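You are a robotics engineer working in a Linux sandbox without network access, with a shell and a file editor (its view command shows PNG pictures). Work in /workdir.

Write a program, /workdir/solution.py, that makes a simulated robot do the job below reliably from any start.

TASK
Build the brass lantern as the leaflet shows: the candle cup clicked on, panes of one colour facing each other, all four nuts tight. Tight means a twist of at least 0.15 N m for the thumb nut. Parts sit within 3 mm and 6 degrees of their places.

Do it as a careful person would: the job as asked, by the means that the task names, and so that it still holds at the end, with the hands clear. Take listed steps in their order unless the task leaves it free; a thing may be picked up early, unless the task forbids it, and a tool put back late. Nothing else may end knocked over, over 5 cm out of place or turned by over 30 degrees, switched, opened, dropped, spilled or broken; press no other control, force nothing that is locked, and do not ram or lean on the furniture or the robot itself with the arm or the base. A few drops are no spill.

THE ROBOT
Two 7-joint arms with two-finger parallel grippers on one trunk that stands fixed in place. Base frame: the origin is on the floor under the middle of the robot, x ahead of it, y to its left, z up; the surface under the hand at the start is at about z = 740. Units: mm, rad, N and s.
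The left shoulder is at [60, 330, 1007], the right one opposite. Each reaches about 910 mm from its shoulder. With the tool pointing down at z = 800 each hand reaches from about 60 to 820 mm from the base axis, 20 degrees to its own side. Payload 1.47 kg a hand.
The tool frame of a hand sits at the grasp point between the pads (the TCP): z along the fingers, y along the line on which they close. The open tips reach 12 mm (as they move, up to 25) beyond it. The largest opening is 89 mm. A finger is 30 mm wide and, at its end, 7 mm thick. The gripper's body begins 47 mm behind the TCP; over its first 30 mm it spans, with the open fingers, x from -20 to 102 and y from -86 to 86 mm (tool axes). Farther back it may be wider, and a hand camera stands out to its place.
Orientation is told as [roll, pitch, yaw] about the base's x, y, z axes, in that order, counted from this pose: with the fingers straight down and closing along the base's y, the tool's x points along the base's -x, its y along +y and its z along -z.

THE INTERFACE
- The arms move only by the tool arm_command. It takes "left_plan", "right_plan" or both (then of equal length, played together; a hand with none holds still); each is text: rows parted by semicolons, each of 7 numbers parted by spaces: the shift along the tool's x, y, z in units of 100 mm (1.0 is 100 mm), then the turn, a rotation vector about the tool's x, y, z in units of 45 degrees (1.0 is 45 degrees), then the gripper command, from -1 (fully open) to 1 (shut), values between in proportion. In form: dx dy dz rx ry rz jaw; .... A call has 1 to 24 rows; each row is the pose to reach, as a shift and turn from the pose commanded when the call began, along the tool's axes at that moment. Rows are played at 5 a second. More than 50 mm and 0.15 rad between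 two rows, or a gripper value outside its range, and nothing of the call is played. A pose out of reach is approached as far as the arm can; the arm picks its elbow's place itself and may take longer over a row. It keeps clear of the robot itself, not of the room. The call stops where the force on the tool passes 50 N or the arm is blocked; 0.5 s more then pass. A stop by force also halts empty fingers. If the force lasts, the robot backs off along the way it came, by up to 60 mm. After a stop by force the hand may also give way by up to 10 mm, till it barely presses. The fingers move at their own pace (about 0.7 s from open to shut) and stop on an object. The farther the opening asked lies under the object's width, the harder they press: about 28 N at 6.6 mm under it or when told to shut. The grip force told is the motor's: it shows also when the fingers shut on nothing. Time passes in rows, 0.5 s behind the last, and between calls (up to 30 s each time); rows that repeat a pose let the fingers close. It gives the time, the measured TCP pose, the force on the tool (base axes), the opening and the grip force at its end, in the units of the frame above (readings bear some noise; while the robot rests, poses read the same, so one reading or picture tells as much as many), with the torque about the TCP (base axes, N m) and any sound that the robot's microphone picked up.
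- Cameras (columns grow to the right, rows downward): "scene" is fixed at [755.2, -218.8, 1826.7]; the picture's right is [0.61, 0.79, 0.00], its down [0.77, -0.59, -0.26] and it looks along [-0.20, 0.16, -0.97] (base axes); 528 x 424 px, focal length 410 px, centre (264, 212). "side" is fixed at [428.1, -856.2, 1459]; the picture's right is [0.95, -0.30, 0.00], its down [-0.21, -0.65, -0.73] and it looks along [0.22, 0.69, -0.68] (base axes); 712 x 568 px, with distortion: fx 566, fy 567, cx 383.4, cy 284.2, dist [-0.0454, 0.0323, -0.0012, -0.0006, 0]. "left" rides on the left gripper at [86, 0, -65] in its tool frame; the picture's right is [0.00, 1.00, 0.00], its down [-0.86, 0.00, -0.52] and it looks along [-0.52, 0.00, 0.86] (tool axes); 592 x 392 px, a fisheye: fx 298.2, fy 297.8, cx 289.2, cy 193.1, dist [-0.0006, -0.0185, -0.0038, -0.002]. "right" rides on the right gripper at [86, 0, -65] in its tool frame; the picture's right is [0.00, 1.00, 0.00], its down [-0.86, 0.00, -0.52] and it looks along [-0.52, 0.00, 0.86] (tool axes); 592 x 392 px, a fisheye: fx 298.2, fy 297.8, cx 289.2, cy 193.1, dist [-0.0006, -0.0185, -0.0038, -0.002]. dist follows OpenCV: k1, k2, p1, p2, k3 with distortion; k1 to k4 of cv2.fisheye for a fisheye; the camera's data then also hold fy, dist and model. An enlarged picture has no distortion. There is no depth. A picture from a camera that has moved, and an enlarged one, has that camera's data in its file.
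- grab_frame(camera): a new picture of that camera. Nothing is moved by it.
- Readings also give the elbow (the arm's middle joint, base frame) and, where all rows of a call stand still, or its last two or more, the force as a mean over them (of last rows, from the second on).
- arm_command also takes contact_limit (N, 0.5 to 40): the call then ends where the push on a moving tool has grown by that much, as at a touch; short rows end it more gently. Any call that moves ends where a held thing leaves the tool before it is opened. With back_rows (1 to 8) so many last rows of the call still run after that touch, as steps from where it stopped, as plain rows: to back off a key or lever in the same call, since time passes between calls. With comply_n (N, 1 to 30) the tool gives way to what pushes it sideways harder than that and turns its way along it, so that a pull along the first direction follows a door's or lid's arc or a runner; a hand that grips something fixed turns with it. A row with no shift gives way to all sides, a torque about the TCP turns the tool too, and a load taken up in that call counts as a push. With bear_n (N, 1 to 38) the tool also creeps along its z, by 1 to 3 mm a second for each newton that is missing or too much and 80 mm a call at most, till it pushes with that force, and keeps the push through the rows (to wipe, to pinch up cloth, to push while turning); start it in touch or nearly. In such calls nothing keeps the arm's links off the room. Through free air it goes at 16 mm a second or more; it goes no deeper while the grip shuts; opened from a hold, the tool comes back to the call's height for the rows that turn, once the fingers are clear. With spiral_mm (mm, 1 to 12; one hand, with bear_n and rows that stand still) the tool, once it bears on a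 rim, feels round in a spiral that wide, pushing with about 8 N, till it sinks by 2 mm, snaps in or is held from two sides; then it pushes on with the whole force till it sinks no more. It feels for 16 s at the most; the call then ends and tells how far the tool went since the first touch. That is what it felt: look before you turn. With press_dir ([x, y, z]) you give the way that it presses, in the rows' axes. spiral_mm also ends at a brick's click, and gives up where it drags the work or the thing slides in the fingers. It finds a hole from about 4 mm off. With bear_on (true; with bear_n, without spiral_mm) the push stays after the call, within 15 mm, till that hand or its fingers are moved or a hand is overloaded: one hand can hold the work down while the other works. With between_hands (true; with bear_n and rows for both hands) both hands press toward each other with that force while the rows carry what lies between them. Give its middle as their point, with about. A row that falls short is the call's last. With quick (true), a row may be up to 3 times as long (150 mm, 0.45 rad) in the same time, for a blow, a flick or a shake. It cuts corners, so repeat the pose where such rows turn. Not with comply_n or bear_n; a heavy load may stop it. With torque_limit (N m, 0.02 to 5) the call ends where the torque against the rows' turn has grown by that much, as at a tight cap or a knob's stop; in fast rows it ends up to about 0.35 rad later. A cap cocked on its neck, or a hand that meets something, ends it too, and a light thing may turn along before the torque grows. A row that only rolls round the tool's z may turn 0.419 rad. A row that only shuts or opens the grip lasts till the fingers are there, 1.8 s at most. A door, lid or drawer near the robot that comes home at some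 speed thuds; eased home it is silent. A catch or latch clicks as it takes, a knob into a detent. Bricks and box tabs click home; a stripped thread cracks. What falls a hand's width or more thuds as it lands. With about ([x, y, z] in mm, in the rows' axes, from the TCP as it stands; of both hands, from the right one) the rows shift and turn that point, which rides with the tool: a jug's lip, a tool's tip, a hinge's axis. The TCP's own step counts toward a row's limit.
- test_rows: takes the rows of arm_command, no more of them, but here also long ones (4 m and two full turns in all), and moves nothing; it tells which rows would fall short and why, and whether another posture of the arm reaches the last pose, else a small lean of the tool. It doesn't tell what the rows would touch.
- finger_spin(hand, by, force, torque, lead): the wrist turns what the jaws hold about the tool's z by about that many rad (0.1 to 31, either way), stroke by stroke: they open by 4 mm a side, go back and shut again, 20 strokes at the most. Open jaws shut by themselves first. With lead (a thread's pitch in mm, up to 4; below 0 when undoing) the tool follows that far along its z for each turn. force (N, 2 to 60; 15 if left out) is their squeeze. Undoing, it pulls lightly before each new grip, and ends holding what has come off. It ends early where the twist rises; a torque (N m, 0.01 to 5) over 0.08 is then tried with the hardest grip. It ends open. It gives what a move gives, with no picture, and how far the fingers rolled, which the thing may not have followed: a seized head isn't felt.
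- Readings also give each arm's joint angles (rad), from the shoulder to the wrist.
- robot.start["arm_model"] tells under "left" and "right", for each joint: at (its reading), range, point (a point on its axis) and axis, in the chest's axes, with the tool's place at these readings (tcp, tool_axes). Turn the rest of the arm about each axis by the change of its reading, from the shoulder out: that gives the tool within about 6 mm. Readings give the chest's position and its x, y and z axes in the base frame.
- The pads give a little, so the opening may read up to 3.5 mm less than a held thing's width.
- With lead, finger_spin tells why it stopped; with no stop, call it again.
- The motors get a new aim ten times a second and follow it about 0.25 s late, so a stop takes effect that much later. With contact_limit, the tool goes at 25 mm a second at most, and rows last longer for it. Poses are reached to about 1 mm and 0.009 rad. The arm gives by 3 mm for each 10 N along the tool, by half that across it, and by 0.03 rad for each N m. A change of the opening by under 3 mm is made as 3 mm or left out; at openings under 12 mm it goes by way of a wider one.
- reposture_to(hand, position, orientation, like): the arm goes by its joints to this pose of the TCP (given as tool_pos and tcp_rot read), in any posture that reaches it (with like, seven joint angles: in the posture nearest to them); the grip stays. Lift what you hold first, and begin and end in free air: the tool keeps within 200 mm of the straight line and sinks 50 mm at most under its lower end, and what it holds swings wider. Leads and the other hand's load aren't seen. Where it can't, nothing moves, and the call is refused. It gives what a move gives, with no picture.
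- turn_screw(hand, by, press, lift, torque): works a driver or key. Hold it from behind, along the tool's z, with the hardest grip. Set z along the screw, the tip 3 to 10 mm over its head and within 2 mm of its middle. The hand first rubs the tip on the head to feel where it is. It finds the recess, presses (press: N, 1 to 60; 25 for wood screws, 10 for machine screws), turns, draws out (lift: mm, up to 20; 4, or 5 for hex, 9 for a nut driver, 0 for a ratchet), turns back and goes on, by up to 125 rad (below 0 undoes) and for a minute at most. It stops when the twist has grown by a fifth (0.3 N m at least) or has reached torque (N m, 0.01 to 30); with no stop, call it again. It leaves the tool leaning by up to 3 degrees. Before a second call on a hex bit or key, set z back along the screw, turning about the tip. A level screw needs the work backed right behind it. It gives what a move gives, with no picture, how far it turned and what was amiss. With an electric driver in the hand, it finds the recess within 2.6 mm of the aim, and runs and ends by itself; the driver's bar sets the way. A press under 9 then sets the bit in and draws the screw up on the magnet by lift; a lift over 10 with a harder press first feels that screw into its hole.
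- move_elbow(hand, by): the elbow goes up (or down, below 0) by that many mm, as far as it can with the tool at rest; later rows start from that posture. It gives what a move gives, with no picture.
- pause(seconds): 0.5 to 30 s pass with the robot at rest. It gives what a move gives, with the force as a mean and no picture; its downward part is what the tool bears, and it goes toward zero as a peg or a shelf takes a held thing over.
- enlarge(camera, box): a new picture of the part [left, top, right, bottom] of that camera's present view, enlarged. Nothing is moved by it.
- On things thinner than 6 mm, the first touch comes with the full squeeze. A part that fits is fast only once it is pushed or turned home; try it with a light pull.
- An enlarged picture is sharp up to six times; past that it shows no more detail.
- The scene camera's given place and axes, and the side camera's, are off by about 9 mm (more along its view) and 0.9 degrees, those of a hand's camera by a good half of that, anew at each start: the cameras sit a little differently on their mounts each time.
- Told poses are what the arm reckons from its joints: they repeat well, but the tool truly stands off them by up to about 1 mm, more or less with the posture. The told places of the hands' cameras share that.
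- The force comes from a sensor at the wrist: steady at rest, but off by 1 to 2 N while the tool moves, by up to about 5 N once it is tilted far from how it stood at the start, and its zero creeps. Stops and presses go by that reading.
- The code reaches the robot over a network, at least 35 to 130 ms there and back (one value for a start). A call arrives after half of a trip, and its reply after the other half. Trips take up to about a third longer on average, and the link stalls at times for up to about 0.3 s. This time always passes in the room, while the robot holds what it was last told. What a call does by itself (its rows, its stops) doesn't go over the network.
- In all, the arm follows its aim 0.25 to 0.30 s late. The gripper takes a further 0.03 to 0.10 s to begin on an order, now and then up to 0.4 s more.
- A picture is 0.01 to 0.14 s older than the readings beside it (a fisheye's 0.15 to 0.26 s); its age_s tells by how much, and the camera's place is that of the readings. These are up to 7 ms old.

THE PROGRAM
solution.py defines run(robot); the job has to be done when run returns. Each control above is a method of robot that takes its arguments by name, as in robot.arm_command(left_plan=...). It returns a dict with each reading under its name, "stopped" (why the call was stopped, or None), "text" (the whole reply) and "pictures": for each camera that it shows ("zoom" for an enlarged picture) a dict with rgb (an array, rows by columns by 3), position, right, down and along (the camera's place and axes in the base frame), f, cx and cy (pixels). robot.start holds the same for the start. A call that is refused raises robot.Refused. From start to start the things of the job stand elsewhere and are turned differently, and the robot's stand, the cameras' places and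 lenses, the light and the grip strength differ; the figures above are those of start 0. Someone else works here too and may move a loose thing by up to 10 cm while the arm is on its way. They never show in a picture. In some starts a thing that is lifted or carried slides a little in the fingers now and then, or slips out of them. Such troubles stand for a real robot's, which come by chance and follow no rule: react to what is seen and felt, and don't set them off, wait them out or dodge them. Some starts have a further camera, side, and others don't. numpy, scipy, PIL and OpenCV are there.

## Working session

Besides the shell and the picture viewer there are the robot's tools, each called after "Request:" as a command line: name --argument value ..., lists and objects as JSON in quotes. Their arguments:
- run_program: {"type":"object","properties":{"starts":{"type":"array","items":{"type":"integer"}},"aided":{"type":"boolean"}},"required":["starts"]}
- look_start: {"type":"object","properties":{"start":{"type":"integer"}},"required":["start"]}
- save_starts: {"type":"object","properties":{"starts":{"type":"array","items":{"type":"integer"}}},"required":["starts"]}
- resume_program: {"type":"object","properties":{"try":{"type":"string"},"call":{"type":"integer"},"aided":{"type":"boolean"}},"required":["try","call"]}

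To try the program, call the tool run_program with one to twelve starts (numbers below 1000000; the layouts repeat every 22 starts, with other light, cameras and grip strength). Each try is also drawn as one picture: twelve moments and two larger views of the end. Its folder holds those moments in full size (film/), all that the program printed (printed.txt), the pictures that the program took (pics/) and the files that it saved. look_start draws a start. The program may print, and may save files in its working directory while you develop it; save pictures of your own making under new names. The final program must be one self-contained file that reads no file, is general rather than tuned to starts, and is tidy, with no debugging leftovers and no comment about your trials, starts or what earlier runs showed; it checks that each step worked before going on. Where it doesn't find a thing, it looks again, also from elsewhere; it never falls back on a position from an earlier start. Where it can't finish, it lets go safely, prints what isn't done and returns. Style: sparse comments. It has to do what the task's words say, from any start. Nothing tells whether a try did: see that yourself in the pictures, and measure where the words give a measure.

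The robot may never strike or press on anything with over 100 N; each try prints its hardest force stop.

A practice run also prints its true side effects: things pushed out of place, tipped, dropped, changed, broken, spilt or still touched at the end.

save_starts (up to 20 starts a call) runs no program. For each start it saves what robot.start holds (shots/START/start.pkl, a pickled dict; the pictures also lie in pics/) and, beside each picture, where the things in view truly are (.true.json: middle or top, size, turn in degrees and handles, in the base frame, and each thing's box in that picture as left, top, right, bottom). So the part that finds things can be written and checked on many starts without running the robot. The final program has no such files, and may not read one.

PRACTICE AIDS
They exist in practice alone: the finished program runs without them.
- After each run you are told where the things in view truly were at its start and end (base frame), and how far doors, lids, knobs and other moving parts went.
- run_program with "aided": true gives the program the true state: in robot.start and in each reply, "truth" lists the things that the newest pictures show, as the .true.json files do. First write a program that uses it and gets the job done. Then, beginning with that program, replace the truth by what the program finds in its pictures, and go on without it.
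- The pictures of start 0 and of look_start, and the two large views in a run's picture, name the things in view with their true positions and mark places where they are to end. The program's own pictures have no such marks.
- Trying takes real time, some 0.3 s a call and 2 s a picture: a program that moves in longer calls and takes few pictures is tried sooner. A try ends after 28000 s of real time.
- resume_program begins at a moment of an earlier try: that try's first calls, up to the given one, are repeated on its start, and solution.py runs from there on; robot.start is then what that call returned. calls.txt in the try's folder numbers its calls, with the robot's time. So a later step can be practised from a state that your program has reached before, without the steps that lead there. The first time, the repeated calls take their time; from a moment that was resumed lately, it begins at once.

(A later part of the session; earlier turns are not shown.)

```bash
cd /workdir; wc -l src/*.py; cat src/a_base.py src/b_shape.py src/c_parts.py
```

```text
   76 src/a_base.py
   82 src/b_shape.py
  136 src/c_parts.py
  200 src/d_fit.py
  220 src/e_hand.py
  233 src/f_find.py
  146 src/g_plan.py
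  609 src/h_job.py
 1702 total
"""Builds the brass lantern: cup, candle, posts, pierced panels, panes, roof, thumb nuts."""
from collections import namedtuple
from contextlib import suppress
from copy import copy
from functools import lru_cache
from itertools import product

import cv2
import numpy as np
from numpy.linalg import inv, norm
from scipy.optimize import least_squares
from scipy.spatial import ConvexHull, cKDTree
from scipy.spatial.transform import Rotation

TABLE = 740.0
BOARD = 749.0
X, Y, Z = np.eye(3)
DEG = np.pi / 180
RANDOM = np.random.default_rng(0)


# ---------------------------------------------------------------- geometry

def rot(vector):
    return Rotation.from_rotvec(vector).as_matrix()


def rotvec(R):
    return Rotation.from_matrix(R[:3, :3]).as_rotvec()


def frame(p=(0, 0, 0), R=np.eye(3)):
    T = np.eye(4)
    T[:3, :3], T[:3, 3] = R, p
    return T


def shift(x=0.0, y=0.0, z=0.0):
    return frame((x, y, z))


def turn(axis, angle):
    return frame(R=rot(axis * angle))


def apply(T, points):
    return np.asarray(points, float) @ T[:3, :3].T + T[:3, 3]


def unit(v):
    return v / (norm(v, axis=-1, keepdims=True) + 1e-12)


def dot(a, b):
    return (a * b).sum(-1)


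def wrap(angle, period=2 * np.pi):
    return (angle + period / 2) % period - period / 2


def heading(v):
    return np.arctan2(v[1], v[0])


def upright(T, height=0.0):
    """The pose without its tilt, taken out about the point at that height."""
    return frame(apply(T, height * Z) - height * Z) @ turn(Z, heading(T[:3, 0]))


def between(a, b):
    """The shortest rotation vector that takes direction a to direction b."""
    axis = np.cross(a, b)
    return unit(axis) * np.arctan2(norm(axis), a @ b)


# ---------------------------------------------------------------- shapes

class Shape:
    """Convex solids for hiding and clearance, and points on edges for fitting to pictures."""

    def __init__(self, spacing=1.5):
        self.spacing = spacing
        self.solids, self.rows = [], []

    def line(self, a, b, left, right=None, smooth=False):
        a, b = np.asarray(a, float), np.asarray(b, float)
        count = int(norm(b - a) / self.spacing + 0.8)
        for t in (np.arange(count) + 0.5) / count:
            self.rows.append([*(a + (b - a) * t), *unit(b - a), *left, *(left if right is None else right), smooth])

    def loop(self, points, normal):
        for a, b in zip(points, np.roll(points, -1, 0)):
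            self.line(a, b, normal)

    def stack(self, levels, edges=True):
        """A solid through a pile of polygons, each counter-clockwise seen from the next."""
        levels = np.asarray(levels, float)
        axis = unit(np.cross(levels[0, 1] - levels[0, 0], levels[0, 2] - levels[0, 1]))
        along = np.roll(levels, -1, 1) - levels
        faces = unit(np.cross(along[:-1], levels[1:] - levels[:-1]))
        count = levels.shape[1]
        for low, high, sides in zip(levels, levels[1:], faces):
            if (high[0] - low[0]) @ axis > 0.01:
                step = max(1, count // 16)
                normals = np.vstack([sides[::step], -axis, axis])
                corners = np.vstack([low[::step], high[::step]])
                self.solids.append((normals, (np.vstack([low, high]) @ normals.T).max(0), corners))
        if edges:
            caps = np.concatenate([np.tile(-axis, (1, count, 1)), faces, np.tile(axis, (1, count, 1))])
            for i, level in enumerate(levels):
                for j in range(count):
                    under, over = caps[i, j], caps[i + 1, j]
                    self.line(level[j], level[j] + along[i, j], under, over, under @ over > 0.9)
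                    if i < len(faces):
                        beside = faces[i, j - 1]
                        self.line(level[j], levels[i + 1, j], beside, over, beside @ over > 0.8)
        return self

    def lathe(self, profile, sides=32, at=(0, 0), edges=True):
        return self.stack([polygon(r, z, sides, at) for r, z in profile], edges)

    def box(self, low, high, edges=False):
        (a, b, c), (d, e, f) = np.minimum(low, high), np.maximum(low, high)
        return self.stack([[(a, b, z), (d, b, z), (d, e, z), (a, e, z)] for z in (c, f)], edges)

    def done(self):
        rows = np.array(self.rows, float).reshape(-1, 13)
        self.points, self.tangents, self.left, self.right = (rows[:, i:i + 3] for i in (0, 3, 6, 9))
        self.smooth = rows[:, 12] > 0
        self.corners = np.vstack([solid[2] for solid in self.solids])
        halves = np.vstack([(c + np.roll(c, k, 0)) / 2 for _, _, c in self.solids for k in (1, len(c) // 2)])
        self.hull = np.vstack([self.corners, halves, self.points[::4]])
        self.middle = (self.corners.min(0) + self.corners.max(0)) / 2
        self.radius = norm(self.corners - self.middle, axis=1).max()
        return self

    def hides(self, eye, points):
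        hidden = np.zeros(len(points), bool)
        for normals, offsets, _ in self.solids:
            gap = offsets - 0.15 - normals @ eye
            rate = (points - eye) @ normals.T
            with np.errstate(divide="ignore", invalid="ignore"):
                t = gap / rate
            enter = np.where(rate < 0, t, 0).max(1)
            hidden |= np.maximum(enter, 0) < np.minimum(np.where(rate > 0, t, 1).min(1), 1)
        return hidden

    def distance(self, points):
        return np.min([(points @ normals.T - offsets).max(1) for normals, offsets, _ in self.solids], 0)


def polygon(r, z, sides=32, at=(0, 0)):
    angles = (np.arange(sides) + 0.5) * 2 * np.pi / sides
    r = r / np.cos(np.pi / sides) if sides == 4 else r
    return np.c_[at[0] + r * np.cos(angles), at[1] + r * np.sin(angles), np.full(sides, z)]


RODS = np.array([(50, 50), (50, -50), (-50, 50), (-50, -50)], float)
RING, PEGS = (-85, 72), list(product((5, 75), (67, 133)))
HOLDERS = [(x, y) for x in (-99, -33, 33, 99) for y in (-60, 60)]
FLOOR_Z, POST_TOP_Z, ROOF_TOP_Z, ROD_TOP_Z = 24.0, 134.0, 137.0, 152.0


def foot_shape():
    shape = Shape(2).lathe([(69.9, 3.2), (69.9, 9.2)], 4).lathe([(68.1, 12.1), (63, FLOOR_Z)], 4)
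    shape.box((-60, -60, 0), (60, 60, 12))
    for at in RODS:
        shape.lathe([(3, FLOOR_Z), (3, 131.8)], 4, at).lathe([(3, 131.8), (3, 150.4), (2, ROD_TOP_Z)], 16, at)
    return shape.lathe([(4, FLOOR_Z), (4, 31.8), (2.8, 33)], 16).done()


def cup_shape():
    shape = Shape().lathe([(19, 0), (19, 10)]).lathe([(13.5, 10), (13.5, 27)])
    shape.loop(polygon(11.9, 27), Z)
    return shape.done()


def post_shape():
    shape = Shape().lathe([(9, 0), (9, 110)], 4, edges=False)
    for quarter in range(4):
        R = rot(Z * quarter * np.pi / 2)
        shape.line(R @ [9, 9, 0], R @ [9, 9, 110], R @ X, R @ Y)
        for side in (1, -1):
            shape.line(R @ [9, 2 * side, 5], R @ [9, 2 * side, 105], R @ X)
        for z, out in ((0, -Z), (110, Z)):
            shape.line(R @ [5.5, -3.75, z], R @ [5.5, 3.75, z], out)
            shape.line(R @ [4.45, -4.45, z], R @ [4.45, 4.45, z], out)
            for side in (1, -1):
                mouth = R @ [9, 3.75 * side, z]
                shape.line(mouth, R @ [9, 9 * side, z], R @ X, out)
                shape.line(mouth, R @ [9, 2 * side, z] - 5 * out, R @ X)
                shape.line(mouth, R @ [5.5, 3.75 * side, z], out)
    return shape.done()


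def sheet_shape(height, pierced):
    outline = [(-42.5, 0), (42.5, 0), (44, 5), (44, height - 5),
               (42.5, height), (-42.5, height), (-44, height - 5), (-44, 5)]
    shape = Shape(2).stack([[(x, y, z) for x, z in outline] for y in (1.5, -1.5)])
    for x in np.arange(-28, 29, 14) if pierced else ():
        for y in (1.5, -1.5):
            shape.loop(np.array([(x - 4.5, y, 18), (x, y, 8), (x + 4.5, y, 18), (x, y, 28)]), unit(y * Y))
    return shape.done()


def roof_shape():
    shape = Shape(2).lathe([(64, 0), (64, 3)], 4)
    for at in RODS:
        shape.loop(polygon(4, 3, 16, at), Z)
    shape.lathe([(34, 3), (33.5, 20), (30, 30), (23, 38), (11, 45)], 16, edges=False)
    return shape.lathe([(12, 45), (12, 67.3), (6, 72), (0.5, 74)]).done()


def nut_shape():
    shape = Shape().lathe([(7.4, 0), (7.4, 12)]).lathe([(12.4, 12), (12.4, 24)]).lathe([(11, 24), (1, 33)])
    shape.loop(polygon(3.8, 0, 16), -Z)
    return shape.done()


def board_shape():
    shape = Shape(3).box((-125, -160, 0), (125, 160, 9), edges=True).lathe([(14.5, 9), (14.5, 22)], 16, RING)
    shape.loop(polygon(11, 22, 16, RING), Z)
    for at in PEGS:
        shape.lathe([(3, 9), (3, 45)], 4, at, edges=False)
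    return shape.done()


def rack_shape():
    shape = Shape(4).box((-125, -125, 0), (125, 125, 9), edges=True)
    for x, y in HOLDERS:
        shape.box((x - 6, y - 49, 9), (x + 6, y + 49, 23), edges=True)
    return shape.done()


SHAPES = {
    "foot": foot_shape(), "cup": cup_shape(), "post": post_shape(), "roof": roof_shape(),
    "candle": Shape().lathe([(8.5, 0), (10.5, 2), (10.5, 58), (8.5, 60)]).done(),
    "panel": sheet_shape(36, True), "pane": sheet_shape(72, False),
    "nut": nut_shape(), "board": board_shape(), "rack": rack_shape(),
}


def merged(items):
    """One shape out of several (shape, pose) pairs."""
    whole = Shape()
    whole.rows = np.vstack([np.c_[apply(T, s.points), np.hstack([v @ T[:3, :3].T for v in (s.tangents, s.left, s.right)]),
                                  s.smooth] for s, T in items])
    for shape, T in items:
        for normals, offsets, corners in shape.solids:
            turned = normals @ T[:3, :3].T
            whole.solids.append((turned, offsets + turned @ T[:3, 3], apply(T, corners)))
    return whole.done()


def tip_depth(opening):
    """How far the fingertips reach beyond the TCP."""
    return np.sqrt(55 ** 2 - (opening / 2 - 9) ** 2) - 29.9


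@lru_cache(maxsize=None)
def gripper_shape(opening):
    shape, tip, y = Shape(), tip_depth(opening), opening / 2
    for side in (1, -1):
        shape.box((-15, side * y, tip - 38), (15, side * (y + 7), tip))
        shape.box((-9, side * y, tip - 38), (9, side * (y + 13), tip - 9))
        link = [(y + 1, tip - 37), (y + 16, tip - 38), (51 + 0.8 * y, tip - 60 - 0.4 * y),
                (51 + 0.8 * y, tip - 74 - 0.3 * y), (45, -92), (min(y + 1, 22), -47)]
        shape.stack([[(x, side * v, z) for v, z in link[::-side]] for x in (16, -16)], edges=False)
    shape.stack([[(-x, -51, z), (x, -51, z), (x, 51, z), (-x, 51, z)] for x, z in ((38, -155), (24, -47))], edges=False)
    shape.lathe([(95, -300), (95, -215), (48, -190), (48, -155)], 8, edges=False)
    for half, outline in ((15, [(72, -78), (97, -64), (108, -88), (88, -102)]),
                          (6, [(32, -114), (78, -86), (84, -96), (32, -128)])):
        shape.stack([[(x, v, z) for x, z in outline] for v in (-half, half)], edges=False)
    return shape.done()


@lru_cache(maxsize=None)
def finger_shape(opening):
    """What of the gripper can hide things from its own camera."""
    shape = Shape()
    shape.solids = gripper_shape(opening).solids[:7]
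    return shape.done()


def finger_outline():
    """The edges of the wide open fingers that their camera sees against the room."""
    shape, y = Shape(0.7).box((-1, -1, -1), (1, 1, 1)), 44.42
    for side in (1, -1):
        for line in (((15, y + 6.9, 2), (15, y + 6.9, 8)), ((15, y + 2, 9.7), (15, y + 5.5, 9.7)),
                     ((-10, y, 10.5), (10, y, 10.5)), ((-15.1, y, -20), (-15.1, y, 7))):
            shape.line(*np.array(line) * [1, side, 1], X)
    shape.done().radius = 50
    return shape
```

```bash
cd /workdir; cat src/d_fit.py src/e_hand.py
```

```text
# ---------------------------------------------------------------- pictures

LENS_TILT = 31.2 * DEG
LENS = frame((86, 0, -65), np.array([[0, 1, 0], [-np.cos(LENS_TILT), 0, -np.sin(LENS_TILT)],
                                     [-np.sin(LENS_TILT), 0, np.cos(LENS_TILT)]]).T)


class View:
    """A hand camera's picture; mount is the camera's true place relative to its told one."""

    def __init__(self, picture, mount, opening=89.0, table=None):
        self.rgb = np.ascontiguousarray(picture["rgb"])
        self.focal = np.array([picture["f"], picture.get("fy", picture["f"])])
        self.centre = np.array([picture["cx"], picture["cy"]]) - 0.5
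        self.dist = picture["dist"] if picture.get("model") == "fisheye" else None
        u, _, vt = np.linalg.svd(np.array([picture["right"], picture["down"], picture["along"]]).T)
        self.told = frame(picture["position"], u @ vt)
        self.tool = self.told @ inv(LENS)
        self.pose = self.told @ mount
        self.table, self.fingers = table, [(finger_shape(round(opening)), self.tool)]
        self.maps = {}

    @property
    def eye(self):
        return self.pose[:3, 3]

    def bend(self, angle):
        return 1 + angle ** 2 * np.polyval(self.dist[::-1], angle ** 2)

    def project(self, points):
        v = (points - self.eye) @ self.pose[:3, :3]
        if self.dist is None:
            return v[..., :2] / np.maximum(v[..., 2:], 1e-3) * self.focal + self.centre
        r = np.hypot(v[..., :1], v[..., 1:2]) + 1e-9
        angle = np.minimum(np.arctan2(r, v[..., 2:]), 1.4)
        return v[..., :2] / r * angle * self.bend(angle) * self.focal + self.centre

    def rays(self, pixels):
        """Directions in the camera's axes."""
        x = (pixels - self.centre) / self.focal
        if self.dist is None:
            return unit(np.c_[x, np.ones(len(x))])
        angle = r = norm(x, axis=1, keepdims=True)
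        for _ in range(10):
            angle = r / self.bend(angle)
        return np.c_[unit(x) * np.sin(angle), np.cos(angle)]

    def inside(self, pixels, margin=3):
        within = ((pixels > margin) & (pixels < np.array(self.rgb.shape[1::-1]) - 1 - margin)).all(-1)
        return within if self.dist is None else within & (norm(pixels - self.centre, axis=-1) < 0.97 * self.focal[0])

    def image(self, level):
        if level not in self.maps:
            self.maps[level] = (cv2.pyrDown(self.image(level - 1)) if level
                                else cv2.GaussianBlur(self.rgb.astype(np.float32), (0, 0), 0.7))
        return self.maps[level]

    def grain(self, level):
        """Edge direction per pixel, as a doubled angle whose length saturates with contrast."""
        if ("grain", level) not in self.maps:
            gx, gy = (cv2.Sobel(self.image(level), cv2.CV_32F, *d, scale=1 / 8) for d in ((1, 0), (0, 1)))
            xx, xy, yy = (gx * gx).sum(2), (gx * gy).sum(2), (gy * gy).sum(2)
            field = np.dstack([xx - yy, 2 * xy]) / (xx + yy + 60)[..., None]
            self.maps["grain", level] = cv2.GaussianBlur(field, (0, 0), 0.6)
        return self.maps["grain", level]


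def lookup(image, pixels):
    flat = pixels.astype(np.float32).reshape(len(pixels), -1, 2)
    values = cv2.remap(image, flat, None, cv2.INTER_LINEAR, borderMode=cv2.BORDER_REPLICATE)
    return values.reshape(pixels.shape[:-1] + image.shape[2:])


class Edges:
    """The edge points of a shape that a view shows, and how they move when the shape does."""

    def __init__(self, view, shape, pose, others=(), most=400):
        self.view = view
        eye = apply(inv(pose), view.eye)
        sight = eye - shape.points
        left, right = (sight * shape.left).sum(1) > 0, (sight * shape.right).sum(1) > 0
        index = np.flatnonzero(np.where(shape.smooth, left ^ right, left | right))
        points = apply(pose, shape.points[index])
        pixels = view.project(points)
        step = view.project(points + 0.1 * shape.tangents[index] @ pose[:3, :3].T) - pixels
        keep = np.flatnonzero(view.inside(pixels))
        length = np.cumsum(norm(step[keep], axis=1))
        if len(keep):
            stride = max(length[-1] / most, np.percentile(np.diff(length, prepend=0), 80))
            keep = keep[np.diff(length // stride, prepend=-1) > 0]
        keep = keep[~shape.hides(eye, shape.points[index[keep]])]
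        self.whole = len(keep)
        ray = apply(pose, shape.middle) - view.eye
        for other, where in [*view.fingers, *others]:
            offset = apply(where, other.middle) - view.eye
            if len(keep) and norm(np.cross(offset, unit(ray))) < other.radius + shape.radius:
                back = inv(where)
                keep = keep[~other.hides(apply(back, view.eye), apply(back, points[keep]))]
        self.index, self.points, self.pixels = index[keep], points[keep], pixels[keep]
        self.along = unit(step[keep])
        self.across = self.along[:, ::-1] * [1, -1]
        self.rate = np.stack([view.project(self.points + 0.1 * a) - self.pixels for a in (X, Y, Z)], 2) / 0.1
        self.scale = np.median(norm(self.rate, axis=(1, 2))) / 2 ** 0.5 if len(keep) else 1.0

    def motion(self, pivot):
        """Pixel shift per step along, and per turn about, the axes of the pivot frame."""
        swing = np.cross((self.points - pivot[:3, 3])[:, None], self.rate)
        return np.concatenate([self.rate @ pivot[:3, :3], swing @ pivot[:3, :3]], 2)

    def level(self, blur):
        return int(np.clip(np.round(np.log2(blur * self.scale)), 0, 4))

    def agreement(self, blur, pixels=None):
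        level = self.level(blur)
        field = lookup(self.view.grain(level), (self.pixels[None] if pixels is None else pixels) / 2 ** level)
        nx, ny = self.across.T
        return field[..., 0] * (nx * nx - ny * ny) + field[..., 1] * (2 * nx * ny)

    def offsets(self, reach):
        """Signed pixel distances to the likeliest edge across each point, and a trust in each."""
        level = self.level(reach / 4)
        size = 2 ** level
        reach = max(reach * self.scale / size, 1.5)
        steps = np.arange(-np.ceil(reach) - 2, np.ceil(reach) + 2.1, 0.5)
        grid = (self.pixels[:, None, None] / size + steps[:, None, None] * self.across[:, None, None]
                + np.array([-1.5, 0, 1.5])[:, None] * self.along[:, None, None])
        profile = lookup(self.view.image(level), grid).mean(2)
        slope = norm(profile[:, 2:] - profile[:, :-2], axis=2)
        before, middle, after = slope[:, :-2], slope[:, 1:-1], slope[:, 2:]
        steps = steps[2:-2]
        trust = middle ** 2 / (middle ** 2 + 36) * ((middle >= before) & (middle > after))
        merit = trust * middle ** 0.25 * np.exp(-(steps / reach) ** 2)
        best = np.arange(len(merit)), merit.argmax(1)
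        fine = 0.25 * (after[best] - before[best]) / np.maximum(2 * middle[best] - before[best] - after[best], 1e-6)
        return (steps[best[1]] + np.clip(fine, -0.5, 0.5)) * size, trust[best]


class Fit:
    """Fits a shape's pose to views. spread: the prior's deviations along and about the pivot's axes."""

    def __init__(self, shape, pose, views, others, spread, pivot=None):
        self.shape, self.views, self.others = shape, views, others
        self.spread = np.array(spread, float) * [1, 1, 1, DEG, DEG, DEG]
        self.pivot = frame(apply(pose, shape.middle)) if pivot is None else pivot
        self.first, self.step = pose, np.zeros(6)
        self.score = 0.0

    @property
    def pose(self):
        return self.pivot @ frame(self.step[:3], rot(self.step[3:])) @ inv(self.pivot) @ self.first

    def edges(self, most):
        found = [Edges(view, self.shape, self.pose, self.others, most) for view in self.views]
        pivot = self.pivot @ shift(*self.step[:3])
        return [(e, e.motion(pivot)) for e in found if len(e.index) > 5]

    def search(self, blur, count=1200):
        """Random search over the prior's range, narrowing round the best few."""
        edges = self.edges(160)
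        if not edges:
            return self
        width = np.minimum(2.5 * self.spread, 1e3)
        fine = np.minimum(self.spread, blur * np.r_[1, 1, 1, [1.5 / self.shape.radius] * 3])
        tries = RANDOM.uniform(-1, 1, (count, 6)) * width - self.step
        tries[0] = 0
        for blur, width in ((blur, fine), (blur / 2, fine / 2), (blur / 3, fine / 4), (blur / 4, fine)):
            score = sum(e.agreement(blur, e.pixels + (m @ tries.T).transpose(2, 0, 1)).sum(1) for e, m in edges)
            score /= sum(len(e.index) for e, _ in edges)
            score -= 0.003 * (((self.step + tries) / (self.spread + 1e-9)) ** 2).sum(1)
            best = tries[np.argsort(-score)[:12]]
            tries = np.vstack([best, np.repeat(best, 24, 0) + RANDOM.normal(size=(288, 6)) * width])
        self.step, self.score = self.step + best[0], score.max()
        return self

    def refine(self, reaches=(1.5, 1.0, 0.6, 0.4)):
        for reach in reaches:
            rows, misses, trusts = [], [], []
            for e, motion in self.edges(500):
                offset, trust = e.offsets(reach)
                noise = 0.4 + 0.25 * reach * e.scale
                rows.append((e.across[:, :, None] * motion).sum(1) * self.spread / noise)
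                misses.append(offset / noise)
                trusts.append(trust)
            if not rows:
                self.score = 0.0
                return self
            rows, misses, trusts = np.vstack(rows), np.concatenate(misses), np.concatenate(trusts)
            now, change = self.step / (self.spread + 1e-12), np.zeros(6)
            for _ in range(6):
                weight = 0.25 * trusts / (1 + (misses - rows @ change) ** 2 / 2) ** 2
                normal = rows.T @ (rows * weight[:, None]) + np.eye(6)
                change = np.linalg.solve(normal, rows.T @ (weight * misses) - now)
            self.step = self.step + change * self.spread
            self.doubt = np.sqrt(np.diag(inv(normal))) * self.spread
        edges = [e for e, _ in self.edges(500)]
        enough = max(sum(len(e.index) for e in edges), 0.4 * sum(e.whole for e in edges), 30)
        self.score = sum(e.agreement(0.3).sum() for e in edges) / enough
        return self


# ---------------------------------------------------------------- hands

DOWN = np.diag([1.0, -1.0, -1.0])
WIDEST = 88.9


def tool_pose(p, swing, lean=(0, 0, 0)):
    """Fingers down and the camera towards the heading swing, then leant by a level rotation vector."""
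    return frame(p, rot(lean) @ rot(Z * swing) @ DOWN)


def swing_and_lean(T, near):
    lean = between(-Z, T[:3, 2])
    return near + wrap(heading(rot(-lean) @ T[:3, 0]) - near), lean


class Mishap(Exception):
    """Something that a new look and another try may put right; part is a thing whose place is in doubt."""

    def __init__(self, text, part=None):
        super().__init__(text)
        self.part = part


class NoWay(Mishap):
    """No grasp takes the part from where it is to where it is wanted."""


class Hand:
    def __init__(self, robot, name, readings):
        self.robot, self.name, self.readings = robot, name, readings
        self.side = 1 if name == "left" else -1
        self.shoulder = np.array(readings["chest position"]) + robot.start["arm_model"][name]["point"][0]
        self.lens = robot.start["pictures"][name]
        self.mount, self.table = np.eye(4), None
        self.width, self.load, self.grasp = WIDEST, None, None
        self.aim, self.role = self.pose, "working"

    def call(self, control, **arguments):
        reply = getattr(self.robot, control)(**arguments)
        self.readings.update(reply)
        return reply

    def read(self, what):
        return np.array(self.readings[f"{self.name}_{what}"], float)

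    @property
    def pose(self):
        R = Rotation.from_euler("xyz", self.read("tcp_rot")).as_matrix() @ np.diag([-1.0, 1, -1])
        return frame(self.read("tool_pos"), R)

    @property
    def opening(self):
        return float(self.read("opening"))

    @property
    def in_hand(self):
        return inv(self.grasp.pose)

    @property
    def twisted(self):
        forearm, bend = self.read("joint angles")[4:6]
        return abs(forearm) > 1.8 or bend < -0.3

    def bearing(self, T):
        return heading(T[:3, 3] - self.shoulder)

    def posture(self, T):
        """With the elbow up: the reach to spare in mm, the wrist's bend and roll, and the forearm's twist."""
        z = T[..., :3, 2]
        forearm = flange = T[..., :3, 3] - 247 * z - self.shoulder
        for _ in range(3):
            out = unit(forearm - dot(forearm, z)[..., None] * z)
            wrist = flange - 76 * out
            reach, way = norm(wrist, axis=-1, keepdims=True), unit(wrist)
            drop = np.arccos(np.minimum((351 ** 2 + reach ** 2 - 298 ** 2) / (702 * reach), 1)) + 12.75 * DEG
            forearm = np.cos(drop) * way - np.sin(drop) * unit(Z - way * way[..., 2:])
        roll = np.arctan2(dot(out, T[..., :3, 1]), dot(out, T[..., :3, 0]))
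        bend = dot(forearm, z)
        twist = dot(unit(z - bend[..., None] * forearm), unit(forearm * forearm[..., 2:] - Z))
        return 649 - reach[..., 0], np.arccos(np.clip(bend, -1, 1)), roll, np.arccos(np.clip(twist, -1, 1))

    def strain(self, T):
        """How awkward a pose is; infinite if the arm can't take it."""
        spare, bend, roll, twist = self.posture(T)
        lean = np.arccos(np.clip(-T[..., 2, 2], -1, 1))
        cost = (lean ** 2 + 0.3 * (np.maximum(40 - spare, 0) / 30) ** 2 + 2 * np.maximum(0.45 - bend, 0)
                + 0.02 * roll ** 2 + 0.3 * np.maximum(abs(roll) - 2, 0) + 0.5 * np.maximum(twist - 1.1, 0))
        possible = (spare > 5) & (abs(roll) < 2.55) & (abs(bend - 1.2) < 1) & (twist < 1.6) & (lean < 1.4)
        return np.where(possible, cost, np.inf)

    def within_reach(self, T):
        for _ in range(40):
            if self.posture(T)[0] > 8:
                break
            T = frame(5 * unit((self.shoulder - T[:3, 3]) * [1, 1, 0])) @ T
        return T

    def path(self, goals, stride, sweep, start=None):
        """Poses through the goals; the wrist never rolls across its end stop."""
        last = self.aim if start is None else start
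        _, _, _, _, forearm, _, wrist = self.read("joint angles")
        roll = self.posture(last)[2] if start is not None or abs(forearm) > 1.2 else self.side * wrist
        swing, lean = swing_and_lean(last, self.bearing(last) + roll)
        poses = []
        for goal in goals:
            to_swing, to_lean = swing_and_lean(goal, self.bearing(goal) + self.posture(goal)[2])
            way = goal[:3, 3] - last[:3, 3]
            count = int(1.25 * max(norm(way) / stride, (abs(to_swing - swing) + norm(to_lean - lean)) / sweep)) + 1
            for t in np.arange(1, count + 1) / count:
                t -= 0.25 * np.sin(2 * np.pi * t) / (2 * np.pi)
                poses.append(tool_pose(last[:3, 3] + way * t, swing + (to_swing - swing) * t, lean + (to_lean - lean) * t))
            last, swing, lean = goal, to_swing, to_lean
        return poses

    def rows(self, poses):
        steps = [inv(self.aim) @ T for T in poses]
        jaw = np.clip(1 - 2 * self.width / WIDEST, -1, 1)
        text = ";".join(" ".join(f"{v:.5f}" for v in (*s[:3, 3] / 100, *rotvec(s) / (np.pi / 4), jaw)) for s in steps)
        return {self.name + "_plan": text}

    def play(self, poses, **options):
        stopped = self.call("arm_command", **self.rows(poses), **options)["stopped"]
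        miss = inv(poses[-1]) @ self.pose
        if not stopped and norm(miss[:3, 3]) + 100 * norm(rotvec(miss)) > 8 + norm(self.read("force")):
            stopped = "fell short"
        self.aim = self.pose if stopped else poses[-1]
        return stopped

    def move(self, *goals, stride=45, sweep=0.14, still=1, **options):
        """Goes through the goals; tells why it was stopped, if it was."""
        poses = self.path(goals, stride, sweep)
        poses += poses[-1:] * still
        for part in np.array_split(np.array(poses), -(-len(poses) // 24)):
            stopped = self.play(part, **options)
            if stopped:
                return stopped
        return None

    def grip(self, width):
        self.width = width
        self.play([self.aim])
        return self.opening

    def act(self, control, **arguments):
        """A control that moves this hand by itself."""
        reply = self.call(control, hand=self.name, **arguments)
        self.aim = self.pose
        return reply

    def untwist(self):
        like = [*self.read("joint angles")[:4].tolist(), 0, 1.3, 0]
        R = tool_pose((0, 0, 0), self.bearing(self.aim))[:3, :3] @ np.diag([-1.0, 1, -1])
        self.act("reposture_to", position=self.aim[:3, 3].tolist(),
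                 orientation=Rotation.from_matrix(R).as_euler("xyz").tolist(), like=like)

    def outlook(self, T):
        """The view from a tool pose, for its geometry only."""
        right, down, along, position = (T @ LENS)[:3].T
        return View(dict(self.lens, position=position, right=right, down=down, along=along), self.mount)

    def picture(self, points=None, margin=8):
        """The camera's whole view, or an enlarged one of the given points."""
        if points is None:
            picture = self.call("grab_frame", camera=self.name)["pictures"][self.name]
        else:
            pixels = self.outlook(self.pose).project(np.asarray(points))
            size = np.array(self.lens["rgb"].shape[1::-1])
            low, high = np.clip(pixels.min(0) - margin, 0, size - 60), np.clip(pixels.max(0) + margin, 60, size)
            grow = np.maximum(60 - (high - low), 0) / 2
            box = [int(v) for v in (*np.maximum(low - grow, 0), *np.minimum(high + grow, size))]
            picture = self.call("enlarge", camera=self.name, box=box)["pictures"]["zoom"]
        return View(picture, self.mount, self.opening, self.table)


def calibrate(views):
    """The camera's mount, from the open fingers' outline and from features that the views have in common."""
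    mean = copy(views[0])
    mean.rgb = np.mean([view.rgb for view in views], 0).astype(np.uint8)
    mean.pose, mean.fingers, mean.maps = LENS, [], {}
    fingers = Fit(finger_outline(), np.eye(4), [mean], [], (6, 5, 7, 0.6, 0.6, 0.6), frame()).search(5, 4000).search(2).refine()
    seen, told = (inv(LENS) @ fingers.pose)[:3, 3], inv(LENS)[:3, 3]

    sift = cv2.SIFT_create(contrastThreshold=0.02, enable_precise_upscale=True)
    features, pairs = [], []
    for view in views:
        keys, looks = sift.detectAndCompute(cv2.cvtColor(view.rgb, cv2.COLOR_RGB2GRAY), None)
        features.append((np.array([key.pt for key in keys]), looks))
    for i, (pixels, looks) in enumerate(features):
        for j, (pixels2, looks2) in enumerate(features[:i]):
            matches = [(a.queryIdx, a.trainIdx) for a, b in cv2.BFMatcher().knnMatch(looks, looks2, k=2)
                       if a.distance < 0.8 * b.distance]
            a, b = np.array(matches, int).reshape(-1, 2).T
            moved = norm(pixels[a] - pixels2[b], axis=1) > 4
            pairs.append((i, j, views[i].rays(pixels[a[moved]]), views[j].rays(pixels2[b[moved]])))

    def misses(x):
        poses = [view.told @ frame(x[:3] + d[:3], rot(x[3:6] + d[3:])) for view, d in zip(views, x[6:].reshape(-1, 6))]
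        out = []
        for i, j, a, b in pairs:
            a, b, base = a @ poses[i][:3, :3].T, b @ poses[j][:3, :3].T, poses[j][:3, 3] - poses[i][:3, 3]
            one, two = np.cross(base, a), np.cross(base, b)
            out.append(300 * (one * b).sum(1) / np.sqrt((one ** 2 + two ** 2).sum(1)))
        return np.concatenate(out)

    def cost(x, noise):
        miss = misses(x) / noise
        held = (x[:3] + rot(x[3:6]) @ seen - told) / 0.2 * (fingers.score > 0.6)
        return np.r_[np.sign(miss) * np.sqrt(np.log1p(miss ** 2)), x / prior, held]

    prior = np.r_[5, 5, 5, 0.01, 0.01, 0.01, np.tile([0.5, 0.5, 0.5, 0.001, 0.001, 0.001], len(views))]
    x = np.zeros(len(prior))
    for noise in (5, 1.5, 0.6):
        x = least_squares(cost, x, x_scale=prior, args=(noise,), max_nfev=15).x
    mount = frame(x[:3], rot(x[3:6]))
    mean.pose = LENS @ mount
    fingers = Fit(finger_outline(), np.eye(4), [mean], [], (1, 1, 1, 0.05, 0.05, 0.05), frame()).search(1).refine()
    return inv(LENS) @ inv(fingers.pose) @ LENS @ mount if fingers.score > 0.6 else mount
```

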